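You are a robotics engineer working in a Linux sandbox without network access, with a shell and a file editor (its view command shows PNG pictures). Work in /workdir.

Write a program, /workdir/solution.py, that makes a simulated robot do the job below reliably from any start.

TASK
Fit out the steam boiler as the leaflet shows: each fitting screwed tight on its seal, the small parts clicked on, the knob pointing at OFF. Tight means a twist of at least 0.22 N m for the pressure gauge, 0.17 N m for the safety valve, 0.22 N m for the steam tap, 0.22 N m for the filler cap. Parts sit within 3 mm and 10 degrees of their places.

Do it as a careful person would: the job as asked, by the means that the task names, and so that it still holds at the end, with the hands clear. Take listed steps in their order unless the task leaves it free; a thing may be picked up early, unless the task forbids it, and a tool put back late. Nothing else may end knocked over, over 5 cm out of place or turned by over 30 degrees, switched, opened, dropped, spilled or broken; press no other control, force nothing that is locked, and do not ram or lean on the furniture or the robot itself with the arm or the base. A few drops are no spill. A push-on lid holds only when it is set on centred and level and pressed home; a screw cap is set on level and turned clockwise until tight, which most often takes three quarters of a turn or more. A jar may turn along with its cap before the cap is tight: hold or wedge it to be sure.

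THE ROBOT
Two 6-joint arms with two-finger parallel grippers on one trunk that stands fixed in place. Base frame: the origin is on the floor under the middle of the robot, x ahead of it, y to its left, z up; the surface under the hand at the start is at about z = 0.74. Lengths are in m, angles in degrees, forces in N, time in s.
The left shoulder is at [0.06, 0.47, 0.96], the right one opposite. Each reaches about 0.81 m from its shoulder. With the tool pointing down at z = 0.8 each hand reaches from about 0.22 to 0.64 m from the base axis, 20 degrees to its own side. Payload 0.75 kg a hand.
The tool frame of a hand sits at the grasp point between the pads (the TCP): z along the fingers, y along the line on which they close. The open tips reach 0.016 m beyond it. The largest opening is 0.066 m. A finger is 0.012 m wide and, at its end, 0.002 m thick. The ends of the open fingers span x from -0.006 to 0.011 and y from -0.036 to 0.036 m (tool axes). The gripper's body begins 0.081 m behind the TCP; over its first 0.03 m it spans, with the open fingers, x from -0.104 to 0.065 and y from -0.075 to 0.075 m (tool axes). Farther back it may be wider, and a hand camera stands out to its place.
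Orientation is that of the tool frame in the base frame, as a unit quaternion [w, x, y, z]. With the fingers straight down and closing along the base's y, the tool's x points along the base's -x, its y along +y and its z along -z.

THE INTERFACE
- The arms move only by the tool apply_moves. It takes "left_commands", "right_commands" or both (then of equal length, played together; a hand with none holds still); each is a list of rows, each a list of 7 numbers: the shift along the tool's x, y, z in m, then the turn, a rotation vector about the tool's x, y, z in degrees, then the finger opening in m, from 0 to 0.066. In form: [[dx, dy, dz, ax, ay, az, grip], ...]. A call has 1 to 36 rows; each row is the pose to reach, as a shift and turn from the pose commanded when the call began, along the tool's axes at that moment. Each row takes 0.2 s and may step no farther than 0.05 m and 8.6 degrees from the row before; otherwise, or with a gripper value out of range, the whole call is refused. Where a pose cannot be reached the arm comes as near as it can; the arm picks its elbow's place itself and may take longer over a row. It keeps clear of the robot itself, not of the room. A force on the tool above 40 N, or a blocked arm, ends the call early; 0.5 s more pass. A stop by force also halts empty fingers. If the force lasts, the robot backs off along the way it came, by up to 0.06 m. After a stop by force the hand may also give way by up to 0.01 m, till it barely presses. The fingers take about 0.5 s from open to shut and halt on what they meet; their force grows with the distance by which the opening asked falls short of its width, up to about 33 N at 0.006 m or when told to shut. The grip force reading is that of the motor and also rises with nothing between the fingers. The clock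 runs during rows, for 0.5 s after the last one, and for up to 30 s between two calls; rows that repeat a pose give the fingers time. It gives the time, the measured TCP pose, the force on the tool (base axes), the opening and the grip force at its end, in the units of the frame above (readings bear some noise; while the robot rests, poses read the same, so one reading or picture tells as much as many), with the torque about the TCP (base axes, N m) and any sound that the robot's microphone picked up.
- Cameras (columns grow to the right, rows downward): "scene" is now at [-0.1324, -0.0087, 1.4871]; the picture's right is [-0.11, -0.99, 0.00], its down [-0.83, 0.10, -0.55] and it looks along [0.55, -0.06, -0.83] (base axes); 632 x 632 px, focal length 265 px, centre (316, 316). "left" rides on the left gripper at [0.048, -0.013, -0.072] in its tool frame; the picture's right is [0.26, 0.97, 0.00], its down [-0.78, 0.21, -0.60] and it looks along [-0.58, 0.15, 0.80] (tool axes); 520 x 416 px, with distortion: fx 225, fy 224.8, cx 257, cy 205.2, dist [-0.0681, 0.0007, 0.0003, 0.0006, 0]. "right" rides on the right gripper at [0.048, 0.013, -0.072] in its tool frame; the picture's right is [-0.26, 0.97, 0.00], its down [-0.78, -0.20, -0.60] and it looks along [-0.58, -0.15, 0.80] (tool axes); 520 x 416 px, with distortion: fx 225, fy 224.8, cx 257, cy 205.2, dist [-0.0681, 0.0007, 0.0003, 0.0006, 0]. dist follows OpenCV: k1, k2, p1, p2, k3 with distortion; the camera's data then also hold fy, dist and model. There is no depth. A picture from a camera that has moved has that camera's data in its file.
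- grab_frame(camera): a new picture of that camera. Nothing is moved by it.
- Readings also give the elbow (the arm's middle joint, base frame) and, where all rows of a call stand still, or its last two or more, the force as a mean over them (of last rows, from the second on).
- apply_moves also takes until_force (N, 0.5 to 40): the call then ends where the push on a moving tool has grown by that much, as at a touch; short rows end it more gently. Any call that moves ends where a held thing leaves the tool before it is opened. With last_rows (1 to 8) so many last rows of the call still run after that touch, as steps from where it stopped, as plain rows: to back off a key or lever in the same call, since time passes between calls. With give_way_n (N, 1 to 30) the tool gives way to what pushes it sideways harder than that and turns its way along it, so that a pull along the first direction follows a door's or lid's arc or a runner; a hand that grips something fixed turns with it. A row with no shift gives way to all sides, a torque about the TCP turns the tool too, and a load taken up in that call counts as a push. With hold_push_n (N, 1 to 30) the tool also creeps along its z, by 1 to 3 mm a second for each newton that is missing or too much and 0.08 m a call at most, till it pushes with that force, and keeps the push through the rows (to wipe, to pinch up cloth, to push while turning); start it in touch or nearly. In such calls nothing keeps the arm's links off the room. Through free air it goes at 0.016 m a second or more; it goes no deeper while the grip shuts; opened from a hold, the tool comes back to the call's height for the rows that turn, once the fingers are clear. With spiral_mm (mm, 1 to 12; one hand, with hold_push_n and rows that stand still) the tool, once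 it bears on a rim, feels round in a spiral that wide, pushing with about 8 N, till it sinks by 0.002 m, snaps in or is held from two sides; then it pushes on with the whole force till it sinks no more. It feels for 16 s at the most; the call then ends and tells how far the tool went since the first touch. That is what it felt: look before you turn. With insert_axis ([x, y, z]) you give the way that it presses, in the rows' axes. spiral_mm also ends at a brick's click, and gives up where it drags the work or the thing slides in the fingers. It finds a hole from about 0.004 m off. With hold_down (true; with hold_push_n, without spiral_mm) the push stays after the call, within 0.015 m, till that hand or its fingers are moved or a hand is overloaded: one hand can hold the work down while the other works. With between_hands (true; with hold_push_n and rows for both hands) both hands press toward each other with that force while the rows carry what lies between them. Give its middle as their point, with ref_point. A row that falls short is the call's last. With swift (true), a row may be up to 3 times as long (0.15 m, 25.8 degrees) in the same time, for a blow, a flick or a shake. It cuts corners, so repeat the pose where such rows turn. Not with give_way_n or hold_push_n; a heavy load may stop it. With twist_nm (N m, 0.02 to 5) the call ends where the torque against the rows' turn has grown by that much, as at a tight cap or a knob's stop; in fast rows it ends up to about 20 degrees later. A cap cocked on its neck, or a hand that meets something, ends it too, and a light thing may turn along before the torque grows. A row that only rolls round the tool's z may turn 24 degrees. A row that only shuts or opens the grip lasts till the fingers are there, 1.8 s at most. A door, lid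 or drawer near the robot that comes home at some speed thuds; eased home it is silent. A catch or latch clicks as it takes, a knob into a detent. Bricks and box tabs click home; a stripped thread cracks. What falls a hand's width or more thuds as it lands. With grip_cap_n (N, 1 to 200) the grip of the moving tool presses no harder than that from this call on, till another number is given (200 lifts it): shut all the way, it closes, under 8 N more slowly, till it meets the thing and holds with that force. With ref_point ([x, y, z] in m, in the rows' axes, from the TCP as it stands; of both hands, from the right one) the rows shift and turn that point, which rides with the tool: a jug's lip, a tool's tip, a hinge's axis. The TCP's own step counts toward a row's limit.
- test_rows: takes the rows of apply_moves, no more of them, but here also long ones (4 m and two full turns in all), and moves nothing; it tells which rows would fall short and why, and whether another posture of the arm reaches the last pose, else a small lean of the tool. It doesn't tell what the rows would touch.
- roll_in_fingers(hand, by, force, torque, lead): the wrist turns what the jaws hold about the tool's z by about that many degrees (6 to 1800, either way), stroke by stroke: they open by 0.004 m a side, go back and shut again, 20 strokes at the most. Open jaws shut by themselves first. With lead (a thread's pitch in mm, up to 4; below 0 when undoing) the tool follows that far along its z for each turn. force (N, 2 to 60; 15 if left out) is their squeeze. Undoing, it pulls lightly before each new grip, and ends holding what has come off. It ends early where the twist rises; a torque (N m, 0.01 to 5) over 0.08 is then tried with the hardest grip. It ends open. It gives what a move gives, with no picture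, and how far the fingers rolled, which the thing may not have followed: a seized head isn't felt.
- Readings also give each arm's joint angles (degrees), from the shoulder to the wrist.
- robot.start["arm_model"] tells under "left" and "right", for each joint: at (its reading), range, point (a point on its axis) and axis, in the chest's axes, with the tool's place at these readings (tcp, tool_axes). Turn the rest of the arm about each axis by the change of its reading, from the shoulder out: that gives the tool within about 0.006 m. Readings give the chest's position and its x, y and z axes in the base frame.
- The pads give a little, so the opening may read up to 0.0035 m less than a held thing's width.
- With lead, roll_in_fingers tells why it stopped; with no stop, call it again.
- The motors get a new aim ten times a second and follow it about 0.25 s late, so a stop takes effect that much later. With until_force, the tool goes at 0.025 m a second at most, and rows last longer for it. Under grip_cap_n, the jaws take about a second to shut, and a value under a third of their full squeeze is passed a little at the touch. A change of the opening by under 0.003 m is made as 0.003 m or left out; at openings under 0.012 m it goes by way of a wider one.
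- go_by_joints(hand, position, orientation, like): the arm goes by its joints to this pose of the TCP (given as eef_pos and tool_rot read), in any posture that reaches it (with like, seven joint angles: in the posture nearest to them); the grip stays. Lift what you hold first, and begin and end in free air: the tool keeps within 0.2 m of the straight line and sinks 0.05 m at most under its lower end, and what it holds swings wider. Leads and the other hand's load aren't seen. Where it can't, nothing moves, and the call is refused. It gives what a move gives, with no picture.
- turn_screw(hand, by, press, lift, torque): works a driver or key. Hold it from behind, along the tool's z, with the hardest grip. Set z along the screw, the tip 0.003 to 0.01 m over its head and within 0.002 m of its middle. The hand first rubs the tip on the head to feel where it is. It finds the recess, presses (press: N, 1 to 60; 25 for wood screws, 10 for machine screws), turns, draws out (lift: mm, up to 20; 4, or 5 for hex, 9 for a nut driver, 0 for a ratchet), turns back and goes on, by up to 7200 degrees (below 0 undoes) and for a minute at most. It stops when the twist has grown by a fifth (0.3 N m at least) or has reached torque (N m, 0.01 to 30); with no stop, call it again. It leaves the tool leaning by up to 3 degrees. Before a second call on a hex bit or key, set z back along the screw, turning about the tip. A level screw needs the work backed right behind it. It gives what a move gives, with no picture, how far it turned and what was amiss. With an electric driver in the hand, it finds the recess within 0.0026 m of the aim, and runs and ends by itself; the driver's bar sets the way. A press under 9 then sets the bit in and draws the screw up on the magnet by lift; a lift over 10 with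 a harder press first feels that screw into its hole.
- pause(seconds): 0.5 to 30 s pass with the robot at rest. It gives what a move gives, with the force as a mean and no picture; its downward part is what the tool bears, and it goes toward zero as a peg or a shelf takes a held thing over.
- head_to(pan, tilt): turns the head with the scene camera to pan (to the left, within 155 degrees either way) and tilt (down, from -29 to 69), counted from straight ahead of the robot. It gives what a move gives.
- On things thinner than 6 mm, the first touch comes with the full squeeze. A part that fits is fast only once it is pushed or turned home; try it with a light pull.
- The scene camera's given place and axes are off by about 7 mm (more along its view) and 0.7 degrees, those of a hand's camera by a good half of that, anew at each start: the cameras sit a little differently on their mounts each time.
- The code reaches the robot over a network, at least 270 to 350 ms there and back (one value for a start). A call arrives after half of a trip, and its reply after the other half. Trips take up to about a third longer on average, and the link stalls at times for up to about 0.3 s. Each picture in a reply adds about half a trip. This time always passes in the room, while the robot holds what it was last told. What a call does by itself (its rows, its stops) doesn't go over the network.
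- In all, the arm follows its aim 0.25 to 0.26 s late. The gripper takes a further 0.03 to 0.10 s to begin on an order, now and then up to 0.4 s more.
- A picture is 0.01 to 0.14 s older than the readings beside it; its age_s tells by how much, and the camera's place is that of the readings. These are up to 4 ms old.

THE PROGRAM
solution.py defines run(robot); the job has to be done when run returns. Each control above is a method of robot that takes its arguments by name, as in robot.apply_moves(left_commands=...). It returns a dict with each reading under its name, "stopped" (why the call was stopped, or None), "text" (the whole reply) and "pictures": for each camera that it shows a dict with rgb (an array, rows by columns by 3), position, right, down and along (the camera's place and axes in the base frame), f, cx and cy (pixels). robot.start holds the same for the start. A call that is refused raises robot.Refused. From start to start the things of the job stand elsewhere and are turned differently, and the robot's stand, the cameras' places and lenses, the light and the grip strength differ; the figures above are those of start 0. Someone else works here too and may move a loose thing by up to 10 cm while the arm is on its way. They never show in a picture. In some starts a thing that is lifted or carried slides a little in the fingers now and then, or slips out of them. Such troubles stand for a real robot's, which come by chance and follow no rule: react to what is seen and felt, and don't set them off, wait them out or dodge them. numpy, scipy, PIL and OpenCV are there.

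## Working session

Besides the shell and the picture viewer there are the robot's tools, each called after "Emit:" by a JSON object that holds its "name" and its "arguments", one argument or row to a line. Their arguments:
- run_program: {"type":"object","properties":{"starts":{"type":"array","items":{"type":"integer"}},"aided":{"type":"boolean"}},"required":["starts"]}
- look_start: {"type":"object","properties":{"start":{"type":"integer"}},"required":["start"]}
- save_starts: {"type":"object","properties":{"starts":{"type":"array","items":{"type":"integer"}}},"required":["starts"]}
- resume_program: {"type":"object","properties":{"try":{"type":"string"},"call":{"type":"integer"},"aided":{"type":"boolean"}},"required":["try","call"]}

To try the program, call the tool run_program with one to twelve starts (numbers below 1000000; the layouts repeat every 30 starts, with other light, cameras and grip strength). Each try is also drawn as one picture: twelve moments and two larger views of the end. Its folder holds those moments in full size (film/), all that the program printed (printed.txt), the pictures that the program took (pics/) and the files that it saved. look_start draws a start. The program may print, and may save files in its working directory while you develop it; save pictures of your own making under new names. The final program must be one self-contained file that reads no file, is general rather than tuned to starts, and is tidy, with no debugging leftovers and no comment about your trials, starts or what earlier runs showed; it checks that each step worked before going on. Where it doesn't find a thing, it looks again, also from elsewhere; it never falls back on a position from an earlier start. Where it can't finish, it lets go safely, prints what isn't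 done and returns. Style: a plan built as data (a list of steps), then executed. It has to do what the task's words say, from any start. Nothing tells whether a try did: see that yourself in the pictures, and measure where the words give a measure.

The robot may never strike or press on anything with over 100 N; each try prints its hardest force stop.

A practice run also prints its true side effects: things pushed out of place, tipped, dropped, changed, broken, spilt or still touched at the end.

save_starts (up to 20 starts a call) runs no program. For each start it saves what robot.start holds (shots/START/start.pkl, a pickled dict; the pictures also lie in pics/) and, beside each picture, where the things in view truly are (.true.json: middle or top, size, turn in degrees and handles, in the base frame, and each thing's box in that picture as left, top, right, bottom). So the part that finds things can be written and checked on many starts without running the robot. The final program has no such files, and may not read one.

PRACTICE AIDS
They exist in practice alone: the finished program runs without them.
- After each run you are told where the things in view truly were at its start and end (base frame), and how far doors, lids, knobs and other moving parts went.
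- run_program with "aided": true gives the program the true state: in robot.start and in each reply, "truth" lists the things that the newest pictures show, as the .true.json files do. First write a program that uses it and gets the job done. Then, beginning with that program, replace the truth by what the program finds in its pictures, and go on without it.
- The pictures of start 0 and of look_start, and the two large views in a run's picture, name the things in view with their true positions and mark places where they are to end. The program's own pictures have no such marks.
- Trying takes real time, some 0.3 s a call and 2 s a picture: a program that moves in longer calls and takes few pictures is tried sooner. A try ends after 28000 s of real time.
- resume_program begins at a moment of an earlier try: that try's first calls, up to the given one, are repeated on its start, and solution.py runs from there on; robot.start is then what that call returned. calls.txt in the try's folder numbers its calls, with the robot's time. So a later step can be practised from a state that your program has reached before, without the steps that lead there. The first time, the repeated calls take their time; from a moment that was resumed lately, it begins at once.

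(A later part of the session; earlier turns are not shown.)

```bash
cd /workdir; cat src/e_vision.py src/f_things.py
```

```text
# ---------------------------------------------------------------------------- fitting shapes to pictures

TONES = np.array([(1 / 3, 1 / 3, 1 / 3), (1, -1, 0), (0.5, 0.5, -1)])


def material_maps(rgb):
    """For each material, how much each pixel looks like it, from 0 to 255."""
    r, g, b = cv2.split(cv2.GaussianBlur(rgb.astype(np.float32) / 255, (0, 0), 0.7))
    high, low = np.maximum(np.maximum(r, g), b), np.minimum(np.minimum(r, g), b)
    scale = high + 0.06
    red = ramp((r - g - np.maximum(g - b, 0)) / scale, 0.18, 0.36)
    yellow = (g - b) / (g + 0.03)
    gleam = ramp(g / scale, 0.82, 0.88) * ramp(yellow, 0.08, 0.18) * ramp(r, 0.8, 0.95)
    brass = np.maximum(ramp(yellow, 0.41, 0.55) * (r > 0.9 * g) * (r < 2.2 * g), gleam)
    colourless = ramp((high - low + 0.5 * (r - b)) / scale, 0.42, 0.24)
    brown = ramp((r - b) / scale, 0.15, 0.3) * (1 - red) * (1 - brass) * (r > g)
    level = np.quantile(r[brown > 0.9], 0.5) if (brown > 0.9).any() else 0.5
    level = np.clip(level, 0.38, 0.62)
    grey = colourless * ramp(high, 0.13, 0.24)
    dark = np.maximum(ramp(high, 0.27, 0.17), ramp(high / cv2.blur(scale, (15, 15)), 0.72, 0.52))
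    black = np.maximum(colourless * ramp(high, 0.75, 0.45), 0.8 * dark * (1 - brass) * (1 - red))
    maps = {RED: red, GREEN: ramp((g - np.maximum(r, b)) / scale, 0.05, 0.22), BLUE: ramp((b - r) / scale, 0.25, 0.45),
            BRASS: brass, STEEL: grey, GREY: grey, BLACK: black,
            WHITE: colourless * ramp(low, 0.5, 0.72), WOOD: brown * ramp(r / level, 1.25, 1.5), HOLE: 0 * r,
            NOTHING: brown * (1 - black)}
    return np.array([(maps[material] * 255).astype(np.uint8) for material in range(NOTHING + 1)])


class View:
    """One picture and the lens that took it."""

    def __init__(self, picture):
        self.rgb = np.ascontiguousarray(picture['rgb'], np.uint8)
        self.size = np.array(self.rgb.shape[1::-1])
        self.focal = np.array([picture['f'], picture.get('fy', picture['f'])])
        self.middle = np.array([picture['cx'], picture['cy']])
        self.distortion = picture.get('dist', np.zeros(5))
        self.maps = material_maps(self.rgb)

    def project(self, points):
        x, y = np.moveaxis(points[..., :2] / np.maximum(points[..., 2:], 1e-3), -1, 0)
        k1, k2, p1, p2 = self.distortion[:4]
        square = np.minimum(x * x + y * y, 3.6)
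        radial = 1 + square * (k1 + k2 * square)
        return np.stack([x * radial + 2 * p1 * x * y + p2 * (square + 2 * x * x),
                         y * radial + 2 * p2 * x * y + p1 * (square + 2 * y * y)], -1) * self.focal + self.middle

    def rays(self, pixels):
        rays = np.c_[(pixels - self.middle) / self.focal, np.ones(len(pixels))]
        for _ in range(8):
            rays[:, :2] += (pixels - self.project(rays)) / self.focal
        return unit(rays)

    def contains(self, pixels, border=4):
        return ((pixels > border) & (pixels < self.size - 1 - border)).all(-1)

    def cells(self, pixels, cell=1):
        """Row and column indices of the cells that hold these pixels."""
        index = ((np.clip(pixels, 0, self.size - 1) + 0.5) / cell).astype(int)
        return index[..., 1], index[..., 0]

    def likeness(self, materials, pixels):
        return self.maps[(materials, *self.cells(pixels))] / 255


class Backdrop:
    """What the known bodies hide in a view, and which colours they account for."""
    CELL = 4

    def __init__(self, view, bodies):
        columns, rows = -(-view.size // self.CELL)
        pixels = (np.mgrid[:rows, :columns][::-1].reshape(2, -1).T + 0.5) * self.CELL - 0.5
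        distance, material = (a.reshape(rows, columns) for a in cast(bodies, view.rays(pixels)))
        self.view, self.distance = view, distance
        colourless = (STEEL, GREY, BLACK, WHITE)
        self.fresh = np.array([cv2.erode((~np.isin(material, colourless if kind in colourless else kind))
                                         .astype(np.uint8), np.ones((3, 3))) for kind in range(NOTHING + 1)])

    def evidence(self, points, materials):
        """For points in the camera's frame: whether each would show, and whether its material shows there."""
        pixels = self.view.project(points)
        cells = self.view.cells(pixels, self.CELL)
        shows = self.view.contains(pixels) & (self.distance[cells] > norm(points, axis=-1) * 0.95 - 0.004)
        return shows * self.fresh[(materials, *cells)], self.view.likeness(materials, pixels)

    def overlap(self, shape, poses):
        """How well the shape, at each pose, covers pixels of its own colours: 1 at best, 0 where unseen."""
        points, normals, materials = shape.skin
        points = apply(poses, points)
        facing = np.maximum(-(normals @ np.swapaxes(poses[:, :3, :3], 1, 2) * unit(points)).sum(-1), 0)
        shows, likeness = self.evidence(points, materials)
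        return (facing * shows * (likeness - 0.35) / 0.65).sum(1) / (facing.sum(1) + 1e-9)


def search(score, covariance, seeds=None, rounds=8):
    """The parameters that score best near any of the seeds, bred from the best so far in ever smaller steps."""
    rng = np.random.default_rng(0)
    root = np.linalg.cholesky(covariance)
    seeds = np.zeros((1, len(root))) if seeds is None else seeds
    kept = np.c_[np.zeros(seeds.shape), seeds, score(seeds)]
    for i in range(rounds):
        young = np.resize(kept, (max(160, 3 * len(kept)), kept.shape[1]))
        z, seed = np.split(young[:, :-1], 2, axis=1)
        z += rng.normal(size=z.shape) * (rng.random(z.shape) < 0.6) * 1.2 * 0.7 ** i
        young[:, -1] = score(seed + z @ root.T) - 0.006 * (z ** 2).sum(1)
        kept = np.vstack([kept, young])
        kept = kept[np.argsort(-kept[:, -1])[:max(4, 32 >> i // 2)]]
    z, seed = np.split(kept[0, :-1], 2)
    return seed + root @ z, kept[0, -1]


class Outline:
    """The open outline of a shape in a view, and the picture's edges that lie nearest to it."""

    def __init__(self, view, shape, T, others, reach):
        eye = -T[:3, 3] @ T[:3, :3]
        edges = [solid.outline(eye) for solid in shape.solids]
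        inner = np.repeat([solid.material for solid in shape.solids], [len(edge[0]) for edge in edges])
        start, end, outward = (np.vstack(column) for column in zip(*edges))
        start, end, outward = apply(T, start), apply(T, end), outward @ T[:3, :3].T
        lengths = norm(np.cross(unit(start), unit(end)), axis=1) * view.focal[0]
        marks = np.arange(1.0, lengths.sum(), max(2.5, lengths.sum() / 700))
        i = np.searchsorted(np.cumsum(lengths), marks)
        points = end[i] + ((np.cumsum(lengths)[i] - marks) / lengths[i])[:, None] * (start - end)[i]
        framed = view.contains(view.project(points)) & (points[:, 2] > 0.55 * norm(points[:, :2], axis=1))
        points, i = points[framed], i[framed]
        side = unit(np.cross(points, (end - start)[i]))
        side *= np.sign((side * outward[i]).sum(1) + 1e-12)[:, None] / view.focal[0]
        rays = np.vstack([unit(unit(points) + k * side) for k in (-1.5, 0.3, 1.5)])
        distance, material = (a.reshape(3, -1) for a in cast([(shape, T)] + others, rays))
        depth = norm(points, axis=1)
        open_ = (material[0] == inner[i]) & (material[2] != inner[i]) & (material[1] == material[2]) \
            & (distance[1] > depth - 0.0015) & (distance[2] > depth - 0.006)
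        self.points, self.count = points[open_], open_.sum()
        if self.count:
            self.match(view, unit(end - start)[i][open_], side[open_], inner[i][open_], material[2][open_], reach)

    def match(self, view, tangent, side, inner, outer, reach):
        pixels = view.project(self.points)
        along = unit(view.project(self.points + 1e-4 * tangent) - pixels)
        across = along[:, ::-1] * [1, -1]
        across *= np.sign(((view.project(self.points + 0.02 * side) - pixels) * across).sum(1))[:, None]
        steps = np.arange(-reach - 2, reach + 2.01, 0.5)
        line = pixels[:, None] + steps[:, None] * across[:, None]
        tones = sum(cv2.remap(view.rgb, (line + k * along[:, None]).astype(np.float32), None, cv2.INTER_CUBIC,
                              borderMode=cv2.BORDER_REPLICATE) / 765 for k in (-0.8, 0, 0.8)) @ TONES.T
        slope = norm(tones[:, 2:] - tones[:, :-2], axis=2)
        before, here, after = slope[:, 2:-4], slope[:, 3:-3], slope[:, 4:-2]
        fall = [maps[:, :-8] - maps[:, 8:] for maps in (view.likeness(m[:, None], line) for m in (inner, outer))]
        contrast = np.clip(np.maximum(fall[0], 0.5 * (fall[0] - fall[1])), 0, 1)
        merit = here / (here + 0.08) * (0.4 + 0.6 * contrast) * np.exp(-0.5 * (steps[4:-4] / (0.8 * reach)) ** 2)
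        merit *= (here >= before) & (here > after)
        best = np.arange(self.count), merit.argmax(1)
        a, b, c = before[best], here[best], after[best]
        self.offset = steps[4:-4][best[1]] + 0.25 * np.clip((a - c) / (a - 2 * b + c - 1e-9), -2, 2)
        self.weight = (merit[best] > 0) * b ** 2 / (b ** 2 + 0.04 ** 2) * (0.4 + 0.6 * contrast[best])
        moves = [np.broadcast_to(axis, self.points.shape) for axis in np.eye(3)]
        moves += [np.radians(np.cross(axis, self.points)) for axis in np.eye(3)]
        self.rates = np.stack([((view.project(self.points + 1e-6 * move) - pixels) * across).sum(1) * 1e6
                               for move in moves], 1)

    @property
    def support(self):
        """How many points of the outline lie on an edge of the right colours."""
        return (self.weight * np.exp(-(self.offset / 1.2) ** 2)).sum() if self.count else 0.0


VIEW_DOUBT = np.diag([0.15 * MM] * 3 + [0.07] * 3) ** 2


def fit(targets, covariance, x=None, reaches=(6, 5, 4, 3, 2, 2)):
    """Moves parameters till outlines lie on edges. A target is (view, shape, place, other bodies), where
    place(x) is the shape's pose in that view. Returns the parameters, their covariance and the outlines."""
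    prior = np.linalg.inv(covariance)
    x = np.zeros(len(prior)) if x is None else x
    probe = np.sqrt(np.diag(covariance)) * 1e-3
    for reach in reaches:
        outlines, terms = [], []
        for view, shape, place, others in targets:
            poses = place(np.vstack([x, x + np.diag(probe)]))
            outlines.append(Outline(view, shape, poses[0], others, reach))
            if outlines[-1].count > 5:
                moves = poses[1:] @ inverse(poses[0])
                terms.append((outlines[-1], np.c_[moves[:, :3, 3], turn_of(moves[:, :3, :3])].T / probe))
        twists = [np.zeros(6) for _ in terms]
        for width in (0.8, 0.5, 0.35, 0.3):
            information, pull, sums = prior.copy(), -prior @ x, []
            for (outline, chain), twist in zip(terms, twists):
                weight = outline.weight / (1 + ((outline.rates @ twist - outline.offset) / (width * reach)) ** 2) ** 2
                H, g = outline.rates.T @ (weight[:, None] * outline.rates), outline.rates.T @ (weight * outline.offset)
                soften = np.linalg.inv(np.eye(6) + H @ VIEW_DOUBT)
                sums.append((soften @ H, soften @ g))
                information += chain.T @ sums[-1][0] @ chain
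                pull += chain.T @ sums[-1][1]
            step = np.linalg.solve(information, pull)
            twists = [chain @ step + VIEW_DOUBT @ (g - H @ chain @ step) for (_, chain), (H, g) in zip(terms, sums)]
        x = x + step
    return x, np.linalg.inv(information), outlines


def agreement(outlines):
    """The share of the outlines that the pictures bear out."""
    return sum(outline.support for outline in outlines) / (sum(outline.count for outline in outlines) + 10)


def vary(T, centre, x):
    """T turned about its own z by x[6], then nudged by x[:6] about a centre given in its own frame."""
    return nudge(T, x[..., :6], apply(T, centre)) @ rot('z', x[..., 6])


# ---------------------------------------------------------------------------- the things of the job
# Sizes are in mm. A part's frame lies at its lower end, z along its axis; the boiler's on its top face.

BOILER_HEIGHT = 0.099
STUDS = {'GAUGE': (100, 13.6, 4.8, 2.2), 'SAFETY': (0, 15.15, 6.45, 3.75), 'STEAM': (-100, 16.85, 8.2, 5.4)}
SITES = {'WATER': (-36, 100), 'OUTLET': (-36, -105), 'red post': (-10, 30), 'green post': (-56, 30),
         'knob pin': (-39, -35), **{name: (56, stud[0]) for name, stud in STUDS.items()}}


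def boiler_marks():
    solids = []
    for y, hexagon, radius, bore in STUDS.values():
        solids += [drum(BRASS, hexagon, 0, 4.6, at=(56, y), sides=6), drum(BRASS, radius, 4.6, 22.8, 0.65, at=(56, y)),
                   drum(HOLE, bore, 22.8, 22.85, at=(56, y), sides=14)]
    for site, colour, disc, radius in (('red post', RED, 11.9, 4.7), ('green post', GREEN, 13.4, 6.3)):
        solids += [drum(colour, disc, 0, 0.3, at=SITES[site]), drum(WHITE, radius, 0.3, 8.6, 0.65, at=SITES[site])]
    water, outlet = {'at': SITES['WATER'], 'sides': 32}, {'at': SITES['OUTLET']}
    return solids + [drum(BRASS, 25.9, 0, 4.6, **water), drum(BRASS, 19.25, 4.6, 30.8, 0.65, **water),
                     drum(BLACK, 14.15, 30.8, 30.85, **water), drum(STEEL, 2.85, 0, 11.8, 0.65, at=SITES['knob pin']),
                     drum(STEEL, 10.9, 0, 20, **outlet), drum(HOLE, 5.05, 20, 20.05, **outlet)]


BOILER_BOX = loft(GREY, ((-88, 98), (-145.6, 145.6), -86), ((-88, 98), (-145.6, 145.6), -3.4),
                  ((-84.6, 94.6), (-142.2, 142.2), 0))
BOILER_MARKS = Shape(*boiler_marks())
BOILER = Shape(BOILER_BOX, *BOILER_MARKS.solids)
BOILER_FOOT = Shape(block(BLACK, (-91, 101), (-149, 149), (-99, -74)), block(GREY, (-7, 17), (-172, 172), (-99, -94)))
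BOILER_BULKS = [slab((-90, 100), (-148, 148), (-99, 0)), slab((-7, 17), (-172, 172), (-99, -93)),
                post(26, 0, 4.6, SITES['WATER']), post(19.3, 0, 31, SITES['WATER']), post(11, 0, 20, SITES['OUTLET']),
                post(4.7, 0, 8.6, SITES['red post']), post(6.3, 0, 8.6, SITES['green post']),
                post(2.9, 0, 12, SITES['knob pin'])]
for y_, hexagon_, radius_, _ in STUDS.values():
    BOILER_BULKS += [post(hexagon_, 0, 4.6, (56, y_)), post(radius_, 0, 23, (56, y_))]

LEAFLET = Shape(block(WHITE, (0, 3), (-210, 210), (0, 306)).moved(rot('y', 30)))
LEAFLET_BULK = slab((-4, 40), (-220, 220), (0, 315)).moved(rot('y', 30))
OFF_TABLE = Shape(block(GREY, (-3000, 228), (-3000, 3000), (730, 740)),
                  *(block(GREY, (228, 3000), (680 * s, 3000 * s), (730, 740)) for s in (1, -1)))
ROOM_BULKS = [slab((-300, 190), (-900, 900), (700, 850))] + [post(100, 740, 1020, (60, y)) for y in (-470, 470)]

FINGER = [Shape(loft(BLACK, ((-26.4, 23.35), (7.13 * s, 32.9 * s), -55), ((-0.65, 9.17), (0, 1.93 * s), 16)))
          for s in (1, -1)]
KNUCKLE = [Shape(drum(BLACK, 13, 7.5 * s, 31 * s, sides=16, frame=shift(0.0166, 0, -0.0511) @ rot('x', -90)),
                 block(BLACK, (-25, 28), (7.5 * s, 32 * s), (-85, -55))) for s in (1, -1)]


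class Thing:
    """Something on the table: how it looks, the room it takes, and how a hand may take it."""

    def __init__(self, name, colour, solids, bulks, tilts=(0,), period=0, holds=(), reversible=False):
        self.name, self.colour, self.shape, self.bulks = name, colour, Shape(*solids), bulks
        self.tilts = tilts            # of its axis, in the poses in which it can rest; the usual one first
        self.period = period          # its look repeats after this turn about its axis; 0 if it is round
        self.holds = holds            # (height, half width, step between the azimuths at which the jaws fit)
        self.reversible = reversible  # either end may be up
        self.whole = self.shape       # what it looks like with all that it carries at the start
        self.T, self.fitted = None, False

    @property
    def centre(self):
        return apply(self.T, self.shape.centre)

    def resting(self, tilt, x, y, floor):
        """Its pose when it rests at that tilt with its middle over x, y."""
        T = rot('y', tilt) @ pose(-self.shape.centre)
        return shift(x, y, floor - apply(T, self.shape.corners)[:, 2].min()) @ T


def seal(name, colour, inner, outer):
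    return Thing(name, colour, ring(colour, inner, outer, 4), [post(outer, 0, 4)], holds=[(2, outer, 0)],
                 reversible=True)


def lens(name, colour, radius):
    return Thing(name, colour, [drum(colour, radius, 0, 17, 0.8)], [post(radius, 0, 17)], (0, 90, 180),
                 holds=[(10, radius, 0)])


SEAL_PEGS = {'black seal': ((-35, -35), 18.2), 'green seal': ((35, -35), 7.7), 'blue seal': ((35, 40), 4.0),
             'red seal': ((-35, 40), 5.7)}
PEG_SEATS = {name: shift(x * MM, y * MM, 0.022) for name, ((x, y), _) in SEAL_PEGS.items()}
SPOUT = shift(z=0.03) @ rot('y', 90)


def make_things():
    """Everything that lies about, in the order in which it is best looked for."""
    board = block(WOOD, (-80, 80), (-80, 80), (0, 10))
    pegs = [solid for at, radius in SEAL_PEGS.values()
            for solid in (drum(WOOD, radius + 3.7, 10, 22, at=at), drum(WOOD, radius, 22, 27.6, at=at))]
    lobes = [drum(RED, 6.4, 0, 16, at=rot('z', a)[:2, 0] * 13.6, sides=14) for a in range(0, 360, 60)]
    things = [
        Thing('seal board', WOOD, [board] + pegs, [slab((-80, 80), (-80, 80), (0, 10))]
              + [post(radius + 3.7, 10, 22, at) for at, radius in SEAL_PEGS.values()], period=360),
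        Thing('fitting board', WOOD, [board], [slab((-80, 80), (-80, 80), (0, 10))], period=90),
        Thing('stopper stand', WOOD, [drum(WOOD, 22, 0, 20), drum(HOLE, 5, 20, 20.05)], [post(22, 0, 20)]),
        seal('black seal', BLACK, 19.8, 25.8), seal('green seal', GREEN, 9.05, 15.05),
        seal('red seal', RED, 7.25, 13.35), seal('blue seal', BLUE, 5.55, 11.75),
        Thing('filler cap', BLACK, [drum(BLACK, 24.8, 0, 46, 0.8, sides=32)], [post(25, 0, 46)], (0, 90, 180),
              holds=[(36, 24.8, 0)]),
        Thing('pressure gauge', WHITE,
              [drum(BRASS, 11.5, 0, 22, sides=6, phase=30), drum(BRASS, 8.5, 22, 27.5),
               drum(STEEL, 24.75, 27.5, 45, 1.6, sides=32), drum(WHITE, 22.2, 45, 45.05, sides=32)],
              [post(11.5, 0, 27.5), post(24.8, 27.5, 45)], (0, 65, 180), 60, [(36.5, 24.75, 0)]),
        Thing('strainer', STEEL,
              [drum(STEEL, 12.5, 0, 22), drum(STEEL, 18, 22, 24, sides=32), block(STEEL, (-7, 7), (-2.5, 2.5), (24, 38))],
              [post(12.5, 0, 22), post(18, 22, 24), slab((-7, 7), (-2.5, 2.5), (24, 38))], (0, 80), 180,
              [(32, 2.5, 180)]),
        Thing('red handwheel', RED, [drum(RED, 20, 0, 16, sides=6)] + lobes, [post(19, 0, 16)], (0, 90, 180), 60,
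              [(9, 17.6, 60)]),
        Thing('safety valve', BRASS,
              [drum(BRASS, 13, 0, 18, sides=6, phase=30), drum(BRASS, 10.45, 18, 30.1),
               lathe(BRASS, [(12.5, 30.1), (12.5, 53.8), (6.3, 57)]), drum(RED, 3, 57, 62, sides=14),
               drum(RED, 6.55, 62, 66), drum(HOLE, 6.8, -0.05, 0)],
              [post(12.7, 0, 54), post(6.6, 54, 66)], (89, 0), 60, [(38, 12.5, 0), (46, 12.5, 0)]),
        Thing('steam tap', BRASS,
              [drum(BRASS, 14.75, 0, 18, sides=6, phase=30), drum(BRASS, 12.15, 18, 45.9, 0.65),
               drum(STEEL, 2.8, 45.9, 57.5, 0.7, sides=14), drum(HOLE, 8.4, -0.05, 0),
               lathe(BRASS, [(5.1, 10), (5.2, 20), (4, 25.8)], sides=14, frame=SPOUT)],
              [post(14.5, 0, 18), post(12.2, 18, 46), post(3, 46, 58), post(5.5, 0, 26).moved(SPOUT)], (95, 0), 360,
              [(41, 12.15, 0)]),
        Thing('heat knob', BLACK,
              [drum(BLACK, 16.4, 0, 20, 0.9), block(WHITE, (0.8, 15.1), (-2.15, 2.15), (20, 20.1))],
              [post(16.4, 0, 20)], (0, 90, 180), 360, [(12, 16.4, 0)]),
        Thing('blue stopper', BLUE, [lathe(STEEL, [(3.2, 0), (4.2, 1), (4.2, 16.2)]), drum(BLUE, 10, 16.2, 36, 0.7)],
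              [post(4.2, 0, 16), post(10, 16, 36)], (91, 180), holds=[(27, 10, 0)]),
        lens('green lens', GREEN, 10), lens('red lens', RED, 8.5)]
    things = {thing.name: thing for thing in things}
    things['seal board'].whole = Shape(board, *pegs, *(solid.moved(seat) for name, seat in PEG_SEATS.items()
                                                       for solid in things[name].shape.solids))
    return things
```

```bash
cd /workdir; cat src/g_world.py src/h_moves.py
```

```text
# ---------------------------------------------------------------------------- what is known of the scene

# The unknowns of the calibration, with their usual sizes: for each arm its joint offsets, its camera's
# mount and its footing; then the height and tilt of the robot's stand, and the boiler's shift and turn.
ARM_DOUBT = [1.0, 0.6, 0.6, 3.0, 2.0, 3.5] + [3.5 * MM] * 3 + [0.35] * 3 + [1.5 * MM] * 3 + [0.15] * 2
DOUBT = np.diag(ARM_DOUBT * 2 + [2 * MM, 0.3, 0.3, 0.012, 0.012, 1.2]) ** 2
OWN = {'left': slice(0, 17), 'right': slice(17, 34)}
CELL = 0.004
LIKELY, SURE = 0.45, 0.78
GRID = np.stack(np.meshgrid(np.arange(0.235, 0.83, CELL), np.arange(-0.66, 0.66, CELL), indexing='ij'), -1)


def from_above(side, point, tilt=0.0, azimuth=0.0, roll=0.0):
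    """A tool pose pointing down at a point, leaning outward from the shoulder or by an azimuth from that."""
    outward = heading(np.asarray(point) - SHOULDER[side])
    return shift(*np.moveaxis(point, -1, 0)) @ rot('z', outward + azimuth) @ rot('y', 180 - tilt) @ rot('z', roll)


class World:
    """The arms' true joint angles, the boiler's place and the things' places, all worked out from pictures."""

    def __init__(self, robot):
        self.robot = robot
        self.arms = {side: Arm(robot, side) for side in SIDES}
        self.things = make_things()
        self.views, self.rng = [], np.random.default_rng(0)
        self.errors, self.doubt = np.zeros(len(DOUBT)), DOUBT
        self.first_views = {}
        self.boiler_guess = self.leaflet = None

    # The calibration

    def mount(self, side, errors):
        return nudge(nominal_mount(side), errors[..., OWN[side]][..., 6:12])

    def stand(self, side, errors):
        zero = 0 * errors[..., :1]
        footing = nudge(np.eye(4), np.concatenate([errors[..., OWN[side]][..., 12:], zero], -1), SHOULDER[side])
        whole = np.concatenate([zero, zero, errors[..., 34:37], zero], -1)
        return nudge(np.eye(4), whole, np.array([0.45, 0, TABLE])) @ footing

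    def camera(self, view, errors=None):
        errors = self.errors if errors is None else errors
        tool = forward(view.side, view.read + errors[..., OWN[view.side]][..., :6])
        return self.stand(view.side, errors) @ tool @ self.mount(view.side, errors)

    def boiler_at(self, errors):
        return shift(errors[..., 37], errors[..., 38]) @ self.boiler_guess @ rot('z', errors[..., 39])

    @property
    def boiler(self):
        return self.boiler_at(self.errors)

    def adopt(self, errors, doubt):
        self.errors, self.doubt = errors, doubt
        for side, arm in self.arms.items():
            arm.offset, arm.mount, arm.stand = errors[OWN[side]][:6], self.mount(side, errors), self.stand(side, errors)

    def calibrate(self, targets, search_with=(), least=0.25):
        """Updates the calibration from (view, shape, place, others), if the pictures bear the fit out."""
        targets = [(view, shape, lambda x, place=place: place(self.errors + x), others)
                   for view, shape, place, others in targets]
        start, reaches = None, (3, 2, 2)
        if search_with:
            backdrops = [Backdrop(view, others) for view, _, _, others in targets]
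            seeds = self.rng.multivariate_normal(0 * self.errors, 0.6 * self.doubt, 500)
            start, _ = search(lambda x: np.mean([backdrop.overlap(shape, target[2](x)) for backdrop, target, shapes
                                                 in zip(backdrops, targets, search_with) for shape in shapes], 0),
                              0.3 * self.doubt, seeds, rounds=10)
            reaches = (9, 7, 5, 4, 3, 2, 2)
        x, doubt, outlines = fit(targets, self.doubt, start, reaches)
        trusted = bool(agreement(outlines) > least and sum(outline.support for outline in outlines) > 40)
        if trusted:
            self.adopt(self.errors + x, doubt)
        return trusted

    def finger_targets(self, view):
        return [(view, finger, lambda errors, s=s: inverse(self.mount(view.side, errors)) @ shift(y=s * view.width / 2),
                 self.hand_bodies(view)[2:]) for finger, s in zip(FINGER, (1, -1))]

    def boiler_target(self, view):
        others = [body for body in self.bodies(view) if body[0] is not BOILER]
        return view, BOILER, lambda errors: inverse(self.camera(view, errors)) @ self.boiler_at(errors), others

    def calibrate_mount(self, view):
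        """Fits the camera's mount to the open fingers in its picture."""
        self.first_views[view.side] = view
        found = self.calibrate(self.finger_targets(view), [[finger] for finger in FINGER])
        clear = np.isinf(Backdrop(view, self.hand_bodies(view)).distance)
        view.past_fingers = cv2.erode(clear.astype(np.uint8), np.ones((7, 7))) > 0
        return found

    def calibrate_on_boiler(self, view, searching=False):
        view.shows_boiler = self.calibrate([self.boiler_target(view)], [[BOILER, BOILER_MARKS]] * searching)
        return view.shows_boiler

    def calibrate_afresh(self, views):
        """Solves for the whole calibration from all these views at once."""
        targets = [self.boiler_target(view) for view in views if view.shows_boiler]
        targets += [target for view in views for target in self.finger_targets(view)]
        errors, doubt, _ = fit(targets, DOUBT, self.errors, (4, 3, 2, 2))
        self.adopt(errors, doubt)

    def find_fixtures(self, picture):
        """A first place for the boiler, and the leaflet's, from a picture of the head camera."""
        view = View(picture)
        back = inverse(pose(picture['position'], np.array([picture['right'], picture['down'], picture['along']]).T))
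        backdrop = Backdrop(view, [])

        def place(x, height):
            return shift(x[..., 0], x[..., 1], height + x[..., 2]) @ rot('z', x[..., 3])

        def locate(shapes, xs, ys, height, turn_doubt):
            seeds = np.array([(x, y, 0, 0) for x in xs for y in ys])
            doubt = np.diag([0.008, 0.008, 0.005, turn_doubt]) ** 2
            x, score = search(lambda x: np.mean([backdrop.overlap(shape, back @ place(x, height))
                                                 for shape in shapes], 0), doubt, seeds)
            x += fit([(view, shapes[0], lambda dx: back @ place(x + dx, height), [])], doubt)[0]
            return place(x * [1, 1, 0, 1], height), score

        across = np.arange(-0.2, 0.21, 0.012)
        boiler, score = locate([BOILER, BOILER_MARKS], np.arange(0.36, 0.61, 0.012), across, TABLE + BOILER_HEIGHT, 1)
        self.boiler_guess = pose(boiler[:3, 3])
        self.leaflet = locate([LEAFLET], np.arange(0.64, 0.79, 0.02), across[::2], TABLE, 4)[0]
        return score > 0.25

    # What stands where

    def placed(self, without=()):
        held = [arm.held for arm in self.arms.values()]
        return [thing for thing in self.things.values()
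                if thing.T is not None and thing not in without and thing not in held]

    def bulks(self, without=()):
        bulks = ROOM_BULKS + [LEAFLET_BULK.moved(self.leaflet)] + [bulk.moved(self.boiler) for bulk in BOILER_BULKS]
        return bulks + [bulk.moved(thing.T) for thing in self.placed(without) for bulk in thing.bulks]

    def hand_bodies(self, view):
        back = inverse(self.arms[view.side].mount)
        return [(shape, back @ shift(y=s * view.width / 2)) for pair in (FINGER, KNUCKLE)
                for shape, s in zip(pair, (1, -1))]

    def bodies(self, view, without=()):
        """All known bodies in the frame of a view's camera."""
        back = inverse(self.camera(view))
        bodies = self.hand_bodies(view) + [(BOILER, back @ self.boiler), (BOILER_FOOT, back @ self.boiler),
                                           (LEAFLET, back @ self.leaflet), (OFF_TABLE, back)]
        if view.held is not None and view.held not in without:
            bodies.append((view.held.shape, inverse(self.arms[view.side].mount) @ view.in_hand))
        return bodies + [(thing.shape, back @ thing.T) for thing in self.placed(without)]

    def floor(self, xy):
        """The height of what a thing would rest on at these places."""
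        supports = [BOILER_BULKS[0].moved(self.boiler)]
        supports += [bulk.moved(thing.T) for thing in self.placed() if thing.colour == WOOD for bulk in thing.bulks]
        height = np.full(xy.shape[:-1], TABLE)
        for bulk in supports:
            inside = bulk.distance(np.concatenate([xy, np.full(height.shape + (1,), bulk.T[2, 3])], -1)) < 0
            height = np.maximum(height, inside * (bulk.T[2, 3] + bulk.half[2]))
        return height

    # Looking

    def view_of(self, arm, picture):
        view = View(picture)
        view.side, view.read, view.width = arm.side, arm.read, arm.width
        view.held, view.in_hand = arm.held, arm.in_hand
        self.views = self.views[-29:] + [view]
        return view

    def look(self, arm):
        return self.view_of(arm, self.robot.grab_frame(camera=arm.side)['pictures'][arm.side])

    def sharpness(self, side, camera, points, distance):
        """From 0 to 1, how well a hand's camera at that pose shows each point, past its open fingers."""
        view = self.first_views[side]
        local = apply(inverse(camera), points)
        pixels, far = view.project(local), norm(local, axis=1)
        shows = view.contains(pixels, 20) & (local[:, 2] > 0.6 * far) & view.past_fingers[view.cells(pixels, 4)]
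        rays = unit(points - camera[:3, 3])
        for solid, T in ((BOILER_BOX, self.boiler), (LEAFLET.solids[0], self.leaflet)):
            shows &= solid.hit(apply(inverse(T), camera[:3, 3]), rays @ T[:3, :3]) > far
        return shows * np.minimum(1, (distance / far) ** 2) * ramp(-rays[:, 2], 0.2, 0.65)

    def coverage(self, views, points, distance):
        return sum(self.sharpness(view.side, self.camera(view), points, distance) for view in views)

    def vantage(self, arm, points, worth, distance, bulks, unlike=()):
        """How much of what is worth seeing an empty hand's camera can show, and from which joint angles;
        postures like those of the given views count less."""
        count, uniform = 2000, self.rng.uniform
        back = uniform(0.7, 1.25, count) * distance - 0.075
        tools = from_above(arm.side, points[self.rng.choice(len(points), count, p=worth / worth.sum())],
                           uniform(0, 55, count), uniform(-130, 130, count), uniform(-180, 180, count)) \
            @ shift(uniform(-0.05, 0.4, count) * back - 0.01, 0, -back)
        q = arm.joints_for(tools)
        usable = np.flatnonzero((slack(q) > 2) & (tools[:, 1, 3] * SIGN[arm.side] > -0.15))[:250]
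        if len(usable):
            usable = usable[clearance(tools[usable], hand_balls(WIDE), bulks) > 0.022][:110]
        gains = np.array([worth @ self.sharpness(arm.side, tools[i] @ arm.mount, points, distance) for i in usable])
        gains /= 1 + np.abs(q[usable] - arm.q).max(1) / 700
        for view in unlike:
            gains *= ramp(norm((q[usable] - view.read) * [2, 1.5, 1.5, 1, 1, 0.7], axis=1), 10, 130)
        return (gains.max(), q[usable[gains.argmax()]]) if len(gains) else (0.0, None)

    # Finding things

    def refine(self, thing, T, views, doubt, shape=None, reaches=(6, 5, 4, 3, 2, 2)):
        """The pose near T at which the thing's outline lies on the pictures' edges, and how well it does."""
        shape, centre = shape or thing.shape, thing.shape.centre
        scenes = [(view, inverse(self.camera(view)), self.bodies(view, [thing])) for view in views]
        x, _, outlines = fit([(view, shape, lambda x, back=back: back @ vary(T, centre, x), others)
                              for view, back, others in scenes], np.diag(doubt) ** 2, reaches=reaches)
        return vary(T, centre, x), outlines

    def best_spin(self, thing, T, views, shape):
        """T turned about its axis to where a spout, a mark or a corner shows."""
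        spins = [T @ rot('z', angle) for angle in np.arange(0, thing.period, 90 if thing.colour == WOOD else 15)]
        scenes = [(view, inverse(self.camera(view)), self.bodies(view, [thing])) for view in views]
        return max(spins or [T], key=lambda spin: sum(Outline(view, shape, back @ spin, others, 3).support
                                                      for view, back, others in scenes))

    def sightings(self, thing, backdrops):
        """The places where most views show a patch of the thing's colour."""
        height = thing.resting(thing.tilts[0], 0, 0, 0)
        height = apply(height, thing.shape.skin[0][thing.shape.skin[2] == thing.colour])[:, 2].mean()
        points = np.dstack([GRID, self.floor(GRID) + height])
        seen = weight = 0
        for backdrop in backdrops:
            local = apply(inverse(self.camera(backdrop.view)), points)
            shows, likeness = backdrop.evidence(local, thing.colour)
            shows = shows / (norm(local, axis=-1) ** 2 + 0.05) * 0.1
            seen, weight = seen + shows * likeness, weight + shows
        size = 0.4 * thing.shape.radius / CELL
        near, wide = (cv2.GaussianBlur(seen / (weight + 0.15), (0, 0), size * k) for k in (1, 2.5))
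        response = near - 0.7 * wide
        peaks = (response == cv2.dilate(response, np.ones((2 * int(2 * size) + 3,) * 2))) & (response > 0.06)
        return GRID[peaks][np.argsort(-response[peaks])[:4]]

    def try_at(self, thing, xy, tilt, backdrops):
        """The merit of the best pose for the thing resting near xy at that tilt, and that pose."""
        T, shape = thing.resting(tilt, *xy, self.floor(xy)), thing.whole
        probes = apply(T, shape.centre) + 0.6 * shape.radius * np.vstack([np.eye(3), -np.eye(3)[:2]])
        shown = [self.coverage([backdrop.view], probes, 0.1).mean() for backdrop in backdrops]
        backdrops = [backdrops[i] for i in np.argsort(shown)[::-1][:3] if shown[i] > 0.15 * max(shown)]
        if not backdrops:
            return 0.0, None
        views, lying = [backdrop.view for backdrop in backdrops], 20 < tilt < 160
        backs = [inverse(self.camera(view)) for view in views]

        def overlap(poses):
            return np.mean([backdrop.overlap(shape, back @ poses) for backdrop, back in zip(backdrops, backs)], 0)

        seeds = np.array([(0, 0, 0, 0, 0, yaw, spin) for yaw in range(0, 360 if lying else 1, 20)
                          for spin in range(0, 90 if thing.colour == WOOD else 1, 15)], float)
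        spread, tipping = 0.002 + 0.12 * shape.radius, 0.5 if thing.colour == WOOD else 4
        doubt = np.array([spread, spread, max(tipping, 2) * MM, tipping, tipping, 12 if lying else 0.1, 10])
        x, score = search(lambda x: overlap(vary(T, thing.shape.centre, x)), np.diag(doubt) ** 2, seeds)
        if score < 0.1:
            return 0.0, None
        T, _ = self.refine(thing, vary(T, thing.shape.centre, x), views, doubt, shape, (6, 4, 3))
        T, outlines = self.refine(thing, self.best_spin(thing, T, views, shape), views, doubt, shape, (4, 3, 2))
        return agreement(outlines) + 0.3 * overlap(T[None])[0] - 0.05 * (tilt != thing.tilts[0]), T

    def claim(self, thing, backdrops):
        """The merit of the thing's likeliest pose in these views, and that pose."""
        places, board = list(self.sightings(thing, backdrops)), self.things['seal board']
        if thing.name in PEG_SEATS and board.T is not None:
            places.insert(0, (board.T @ PEG_SEATS[thing.name])[:2, 3])
        best = (0.0, None)
        for tilt in thing.tilts:
            for xy in places:
                if best[0] < SURE:
                    best = max(best, self.try_at(thing, xy, tilt, backdrops), key=lambda found: found[0])
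        return best

    def identify(self, views):
        """Places the things that are not yet placed: first the boards, then whichever shows best."""
        missing = [thing for thing in self.things.values() if thing.T is None]
        for group in ([t for t in missing if t.colour == WOOD], [t for t in missing if t.colour != WOOD]):
            claims = {}
            while group:
                if len(claims) < len(group):
                    backdrops = [Backdrop(view, self.bodies(view)) for view in views]
                    claims.update({thing: self.claim(thing, backdrops) for thing in group if thing not in claims})
                winner = max(group, key=lambda thing: claims[thing][0])
                for thing in group: thing.merit = claims[thing][0]
                if claims[winner][0] < LIKELY:
                    break
                winner.T = claims.pop(winner)[1]
                group.remove(winner)
                claims = {thing: (merit, T) for thing, (merit, T) in claims.items() if T is None or norm(
                    apply(T, thing.shape.centre) - winner.centre) > 0.7 * (thing.shape.radius + winner.shape.radius)}


# ---------------------------------------------------------------------------- getting about and looking round

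UNKNOWN_CLUTTER = slab((230, 900), (-700, 700), (740, 815))
SURVEY_POINTS = GRID[::7, ::7].reshape(-1, 2)


class Mover(World):
    """Moves one arm at a time, while the other waits aside."""

    def rest_posture(self, side):
        return solve(side, from_above(side, [0.30, 0.42 * SIGN[side], 1.06]))

    def balls(self, arm):
        balls = hand_balls(max(arm.grip, arm.width))
        if arm.held is None:
            return balls
        points = np.vstack([bulk.moved(arm.in_hand).surface() for bulk in arm.held.bulks])
        return np.vstack([balls, np.c_[points, np.full(len(points), 0.002)]])

    def go(self, arm, q, bulks=None):
        """Takes an arm to these joint angles by a free way."""
        for other in self.arms.values():
            if other is not arm and np.abs(other.q - self.rest_posture(other.side))[:3].max() > 12:
                self.travel(other, self.rest_posture(other.side), bulks)
        self.travel(arm, q, bulks)

    def travel(self, arm, q, bulks):
        bulks = self.bulks() if bulks is None else bulks
        if not arm.in_step:
            arm.jump(arm.q)
        for margin in (0.028, 0.015, 0.006):
            path = route(arm, arm.q, q, self.balls(arm), bulks, margin)
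            if path is not None:
                break
        else:
            raise Trouble(f'no free way for the {arm.side} arm')
        if not arm.follow(path[1:], pace=0.9 if margin > 0.02 else 0.5):
            raise Trouble(f'the {arm.side} arm was stopped on its way')

    def sweep(self, arm, points, worth, views, distance, most, bulks):
        """Takes pictures of those points that the views so far show least, while that pays."""
        for _ in range(most):
            wanted = worth * 0.3 ** self.coverage(views, points, distance)
            gain, q = self.vantage(arm, points, wanted, distance, bulks)
            if gain < 0.02 * worth.sum():
                return
            self.go(arm, q, bulks)
            views.append(self.look(arm))
            self.calibrate_on_boiler(views[-1])

    def survey(self):
        """Calibrates both arms on the boiler and finds what lies on the table."""
        views = [self.view_of(arm, self.robot.start['pictures'][side]) for side, arm in self.arms.items()]
        for view in views:
            self.calibrate_mount(view)
        for side, arm in self.arms.items():
            arm.jump(self.rest_posture(side))
        if not self.find_fixtures(self.robot.grab_frame(camera='scene')['pictures']['scene']):
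            raise Trouble('the boiler is not in sight')
        for view in views:
            self.calibrate_on_boiler(view, searching=True)
        table = np.c_[SURVEY_POINTS, self.floor(SURVEY_POINTS) + 0.015]
        for side, arm in self.arms.items():
            own = [view for view in views if view.side == side and view.shows_boiler]
            for distance in (0.3, 0.24, 0.22, 0.2, 0.2, 0.24, 0.24):
                if len(own) < 5:
                    marks, bulks = apply(self.boiler, BOILER_MARKS.centres), self.bulks() + [UNKNOWN_CLUTTER]
                    self.go(arm, self.vantage(arm, marks + 0.005 * UP, np.ones(len(marks)), distance, bulks, own)[1], bulks)
                    views.append(self.look(arm))
                    own += [views[-1]] * self.calibrate_on_boiler(views[-1], searching=len(own) < 4)
            if len(own) < 4:
                raise Trouble(f'the {side} camera cannot make out the boiler')
            worth = ramp(table[:, 1] * SIGN[side], -0.08, 0.02) * (norm(table - SHOULDER[side], axis=1) < 0.8) \
                * (table[:, 2] < 0.8) * (LEAFLET_BULK.moved(self.leaflet).distance(table) > 0.02)
            self.sweep(arm, table, worth * ramp(np.abs(table[:, 1]), 0.7, 0.55), views, 0.3, 7, bulks)
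        self.calibrate_afresh(views)
        self.identify(views)
```

```bash
cd /workdir; cat mk.sh dev/rec.py dev/e6.py dev/lib.py dev/t13.py dev/t11.py dev/t16.py dev/fake.py; ls runs; ls runs/012_start1
```

```text
#!/bin/bash
# usage: mk.sh experiment.py  -> builds solution.py from src + recorder + experiment
cd /workdir && cat src/[a-y]_*.py dev/rec.py dev/$1 > solution.py && python3 -c "import ast;ast.parse(open('solution.py').read())"


import pickle, time, traceback
np.set_printoptions(precision=2, suppress=True, linewidth=200)
LOG=[]
class Rec:
    def __init__(s,r): s._r=r;s.start=r.start;s.Refused=r.Refused;s.last=r.start;s.truth={};LOG.append(('start',{},s._strip(r.start)))
    def _strip(s,o):
        d={k:v for k,v in o.items() if k!='pictures'}
        t=o.get('truth') or []
        if isinstance(t,dict): t=t.get('things',[])
        for a in t: s.truth[a['name']]=a
        if 'time' in o: s.time=o['time']
        d['pictures']={c:{k:v for k,v in p.items() if k!='rgb'} for c,p in o.get('pictures',{}).items()};return d
    def __getattr__(s,n):
        def f(**k):
            o=getattr(s._r,n)(**k);LOG.append((n,k,s._strip(o)));s.last=o
            if o.get('stopped') or 'out of reach' in o['text']: print('!!',n,o.get('time'),o.get('stopped'),extra(o))
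            return o
        return f
def extra(o): return [l for l in o['text'].split('\n') if not l.startswith(('left_','right_','chest','head pan','time','left joints allow','right joints allow'))]
def note(tag,**k): LOG.append(('note:'+tag,k,{}))
_command=Arm.command
def command(s,aims,*a,**k):
    b=(s.aim.copy(),s.read.copy());r=_command(s,aims,*a,**k);note('servo',h=s.side,aim0=b[0],read0=b[1],aims=np.array(aims),aim=s.aim.copy(),read=s.read.copy(),ok=r,held=s.held is not None,free=getattr(s,'free',True));return r
Arm.command=command
def run(robot):
    try: main(Rec(robot))
    except Exception: print(traceback.format_exc()[-1500:])
    finally: pickle.dump(LOG,open('log.pkl','wb'))
def align_truth(W,tr):
    P=[(th.centre,np.array(tr[k]['centre'])) for n,th in W.things.items() for k in [n.replace('blue stopper','blue outlet stopper').replace(' lens',' lamp lens')] if th.T is not None and k in tr and n!='steam tap']
    a,b=np.array(P).transpose(1,0,2);k=norm(a-b,axis=1)<0.025
    for i in range(2):
        A,B=a[k,:2]-a[k,:2].mean(0),b[k,:2]-b[k,:2].mean(0);ang=np.degrees(np.arctan2((B[:,0]*A[:,1]-B[:,1]*A[:,0]).sum(),(A*B).sum()))
        E=shift(*a[k,:2].mean(0))@rot('z',ang)@shift(*-b[k,:2].mean(0));k=norm(apply(E,b)-a,axis=1)<0.007
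    return E
def report(W,tr):
    E=align_truth(W,tr);out=[];err=[]
    for n,th in W.things.items():
        t=tr.get(n.replace('blue stopper','blue outlet stopper').replace(' lens',' lamp lens'))
        if th.T is None or t is None: out.append((n,'none' if th.T is None else 'notruth',t is not None,round(th.merit,2)));continue
        e=(th.centre-apply(E,np.array(t['centre'])))*1e3;dt=angle_between(th.T[:3,2],UP)-t['tilt'];err.append(e)
        if norm(e)>(9 if 'tap' in n or 'board' in n else 4) or abs(dt)>10 or th.merit<0.55: out.append((n,e.round().tolist(),round(dt),round(th.merit,2)))
    print('med',np.median(np.abs(err),0).round(1),out)
def main(robot):
    W=Mover(robot);t=time.process_time()
    try: W.survey()
    finally: pickle.dump(robot.truth,open('truth.pkl','wb'))
    print('sim %.0f cpu %.0f views %d'%(robot.time,time.process_time()-t,len(W.views)),end=' ');report(W,robot.truth)
import os;os.environ['OMP_NUM_THREADS']=os.environ['OPENBLAS_NUM_THREADS']='1'
import sys,glob,pickle,json,time
exec(''.join(open(f).read() for f in sorted(glob.glob('/workdir/src/[a-y]_*.py'))))
np.set_printoptions(precision=2,suppress=True,linewidth=200)
def getlog(run): return pickle.load(open(f'/workdir/runs/{run}/log.pkl','rb'))
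def things_of(t): return {a['name']:a for a in (t.get('things',[]) if isinstance(t,dict) else t or [])}
def pics(run):
    """(index in log, camera, picture dict, last reading, truth)"""
    LOG=getlog(run);files={c:sorted(glob.glob(f'/workdir/runs/{run}/pics/*_{c}.png')) for c in('left','right','scene')};cnt={c:0 for c in files};out=[];last=None
    for i,(n,a,o) in enumerate(LOG):
        if 'left_eef_pos' in o: last=o
        for c,p in o.get('pictures',{}).items():
            f=files[c][cnt[c]];cnt[c]+=1;p=dict(p);p['rgb']=cv2.imread(f)[:,:,::-1].copy();p['file']=f;out.append((i,c,p,last,things_of(o.get('truth'))))
    return LOG,out
def overlay(v,outs,scale=3,crop=True,size=256,flip=True):
    im=cv2.resize(v.rgb[:,:,::-1].copy(),None,fx=scale,fy=scale,interpolation=cv2.INTER_CUBIC);U=[]
    for o in outs:
        if not o.count: continue
        uv=v.project(o.points);U.append(uv)
        for p,g in zip(uv,o.weight*(np.abs(o.offset)<0.8)): cv2.circle(im,tuple(np.round(((p+0.5)*scale-0.5)*8).astype(int)),7,(255,255,0) if g>0.25 else (255,0,255),-1,cv2.LINE_AA,3)
    if crop and U:
        U=np.vstack(U);a,b=U.min(0),U.max(0);m=((a+b)/2*scale).astype(int)+900;r=min(int(max((b-a).max(),20)*scale*.62),890);im=cv2.copyMakeBorder(im,900,900,900,900,0)[m[1]-r:m[1]+r,m[0]-r:m[0]+r]
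    if crop: im=cv2.resize(im,(size,size),interpolation=cv2.INTER_AREA)
    return np.ascontiguousarray(im[::-1,::-1] if flip else im)
def sheet(ims,cols,out='/workdir/dev/m.png'):
    ims=list(ims)
    while len(ims)%cols: ims.append(ims[0]*0)
    cv2.imwrite(out,np.vstack([np.hstack(ims[i:i+cols]) for i in range(0,len(ims),cols)]))
from lib import *
exec(open('e6.py').read())
class R: pass
def replay(run,n=40):
    LOG,P=pics(run);r=R();r.start=LOG[0][2];W=Mover(r);TR={}
    for a in P: TR.update(a[4])
    ok=W.find_fixtures([a for a in P if a[1]=='scene'][1][2]);cnt={'left':0,'right':0}
    for i,c,p,o,t in [a for a in P if a[1]!='scene'][:n]:
        W.arms[c].take_reading(o);v=W.view_of(W.arms[c],p)
        if i==0: W.calibrate_mount(v)
        cnt[c]+=W.calibrate_on_boiler(v,cnt[c]<4)
    W.calibrate_afresh(W.views);return W,TR
if __name__=='__main__':
  for run in sys.argv[1:]:
    t0=time.time();W,TR=replay(run);t1=time.time();W.identify(W.views);print(run,'%.0f %.0f'%(t1-t0,time.time()-t1),end=' ');report(W,TR)
from lib import *
LOG,P=pics('010_start0');TH=make_things()
OFF={'left':np.array([-1.05,0.2,-0.1,2.55,0.85,1.48]),'right':np.array([0.53,-0.25,0.49,-1.09,0.17,4.49])}
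MT={'left':[0.34,-0.27,5.48,-.19,-.03,-.04],'right':[-0.72,0.16,-1.13,-.13,.35,-.35]}
def mk(i,c,p,o,t):
    v=View(p);M=nudge(nominal_mount(c),np.array(MT[c])*[MM,MM,MM,1,1,1]);w,x,y,z=o[c+'_tool_rot']
    v.pose=forward(c,solve(c,pose(o[c+'_eef_pos'],Rotation.from_quat([x,y,z,w]).as_matrix()))+OFF[c])@M
    v.others=[(S[k],inverse(M)@shift(y=s*o[c+'_gripper_width']/2)) for S in(FINGER,KNUCKLE) for k,s in enumerate((1,-1))];v.truth=t;return v
ims=[]
for n in ['steam tap','safety valve','blue outlet stopper','pressure gauge','heat knob','red handwheel','filler cap']:
    V=[mk(*a) for a in P if a[0]+1<len(LOG) and LOG[a[0]+1][0]=='note:part' and LOG[a[0]+1][1]['name']==n][:3]
    th=TH[n.replace(' outlet','')];c=V[0].truth[n]['centre'];t0=time.time();B=[Backdrop(v,v.others) for v in V];t1=time.time()
    T0=th.resting(th.tilts[0],c[0]+.004,c[1]-.005,TABLE);lying=th.tilts[0]>30
    sig=np.array([.005,.005,.003,3,3,12 if lying else .1,20 if th.period else .1]);seeds=np.array([[0,0,0,0,0,a,b] for a in range(0,360 if lying else 1,24) for b in range(0,max(th.period,1),45)],float)
    x,sc=search(lambda x:sum(b.overlap(th.shape,inverse(v.pose)@vary(T0,th.shape.centre,x)) for b,v in zip(B,V))/len(V),np.diag(sig**2),seeds);t2=time.time()
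    T0=vary(T0,th.shape.centre,x);sig=np.array([.003,.003,.003,4,4,4,10])
    x,C,O=fit([(v,th.shape,lambda x,v=v:inverse(v.pose)@vary(T0,th.shape.centre,x),v.others) for v in V],np.diag(sig**2));T=vary(T0,th.shape.centre,x)
    if th.period==360:
        sup=[sum(Outline(v,th.shape,inverse(v.pose)@T@rot('z',a),v.others,3).support for v in V) for a in range(0,360,15)];print(np.round(sup));T0=T@rot('z',15*np.argmax(sup))
        x,C,O=fit([(v,th.shape,lambda x,v=v:inverse(v.pose)@vary(T0,th.shape.centre,x),v.others) for v in V],np.diag(sig**2));T=vary(T0,th.shape.centre,x)
    print(n,'score %.2f agree %.2f'%(sc,agreement(O)),x*[1e3,1e3,1e3,1,1,1,1],(apply(T,th.shape.centre)-c)*1e3,'tilt %.1f'%angle_between(T[:3,2],UP),'t %.2f %.2f %.2f'%(t1-t0,t2-t1,time.time()-t2))
    if 'tap' in n: pickle.dump(T,open('tap.pkl','wb'))
    ims+=[overlay(v,[o],size=220) for v,o in zip(V,O)]
sheet(ims,7)
from t13 import *
ims=[]
for st,names in ((0,['filler cap','safety valve']),(2,['filler cap','pressure gauge']),(10,['pressure gauge','black seal']),(11,['safety valve','steam tap']),(9,['fitting board','strainer'])):
    W,TR=replay('012_start%d'%st);W.identify(W.views);E=align_truth(W,TR)
    for n in names:
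        th=W.things[n];c=apply(E,np.array(TR[n]['centre']));sh=[W.coverage([v],c[None],.1)[0] for v in W.views];V=[W.views[i] for i in np.argsort(sh)[::-1][:3]]
        print(st,n,round(th.merit,2),TR[n]['tilt'],np.sort(sh)[::-1][:3])
        for v in V:
            u=v.project(apply(inverse(W.camera(v)),c));r=int(th.shape.radius*225/norm(W.camera(v)[:3,3]-c)*1.5);k=260/(2*r)
            im=cv2.warpAffine(v.rgb[:,:,::-1],np.array([[k,0,130-k*u[0]],[0,k,130-k*u[1]]]),(260,260),flags=cv2.INTER_CUBIC)
            if th.T is not None:
                o=Outline(v,th.shape,inverse(W.camera(v))@th.T,W.bodies(v,[th]),2)
                if o.count:
                    for p,g in zip(v.project(o.points),o.weight*(np.abs(o.offset)<.8)): cv2.circle(im,tuple(((p-u)*k+130).round().astype(int)),1,(255,255,0) if g>.25 else (255,0,255),-1)
            ims.append(im[::-1,::-1])
sheet([cv2.resize(i,(230,230),interpolation=cv2.INTER_AREA) for i in ims],6)
# dry run with an ideal robot
import sys,pickle,json,numpy as np,time
sys.path.insert(0,'/workdir');import solution as S
class R:
    class Refused(Exception): pass
    def __init__(s,n):
        s.start=pickle.load(open(f'/workdir/shots/{n}/start.pkl','rb'));s.o=dict(s.start);s.t=0;s.n=0;s.p=0
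        s.start['truth']=sum((json.load(open(f'/workdir/shots/{n}/pics/000_{c}.true.json'))['things'] for c in('scene','left','right')),[])
    def set(s,h,T):
        x,y,z,w=S.Rotation.from_matrix(T[:3,:3]).as_quat();s.o[h+'_eef_pos']=T[:3,3];s.o[h+'_tool_rot']=[w,x,y,z];s.o.update(stopped=None,time=s.t);s.n+=1;return dict(s.o)
    def get(s,h): w,x,y,z=s.o[h+'_tool_rot'];return S.pose(s.o[h+'_eef_pos'],S.Rotation.from_quat([x,y,z,w]).as_matrix())
    def go_by_joints(s,hand,position,orientation,like): w,x,y,z=orientation;return s.set(hand,S.pose(position,S.Rotation.from_quat([x,y,z,w]).as_matrix()))
    def apply_moves(s,**k):
        for h in S.SIDES:
            if h+'_commands' in k:
                r=np.array(k[h+'_commands']);d=np.diff(np.vstack([np.zeros(7),r]),axis=0);assert np.linalg.norm(d[:,:3],axis=1).max()<0.05;s.t+=len(r)*.2+.9
                if np.linalg.norm(d[:,3:6],axis=1).max()>8.6: print('rotvec step',np.linalg.norm(d[:,3:6],axis=1).max())
                o=s.set(h,s.get(h)@S.pose(r[-1,:3],S.turn(r[-1,3:6])))
        return o
    def grab_frame(s,camera): s.p+=1;return {'text':'','pictures':{}}
r=R(int(sys.argv[1]));t=time.time();S.main(S.Rec(r));print('sim',r.t,'calls',r.n,'pics',r.p,'cpu',time.time()-t)
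002_start1
004_start0
005_start0
006_start0
007_start0
008_start0
009_start0
009_start1
009_start2
009_start3
010_start0
010_start1
011_start0
012_start0
012_start1
012_start10
012_start11
012_start2
012_start3
012_start4
012_start5
012_start6
012_start7
012_start8
012_start9
calls.txt
film
film.png
log.pkl
pics
printed.txt
solution.py
truth.pkl
```

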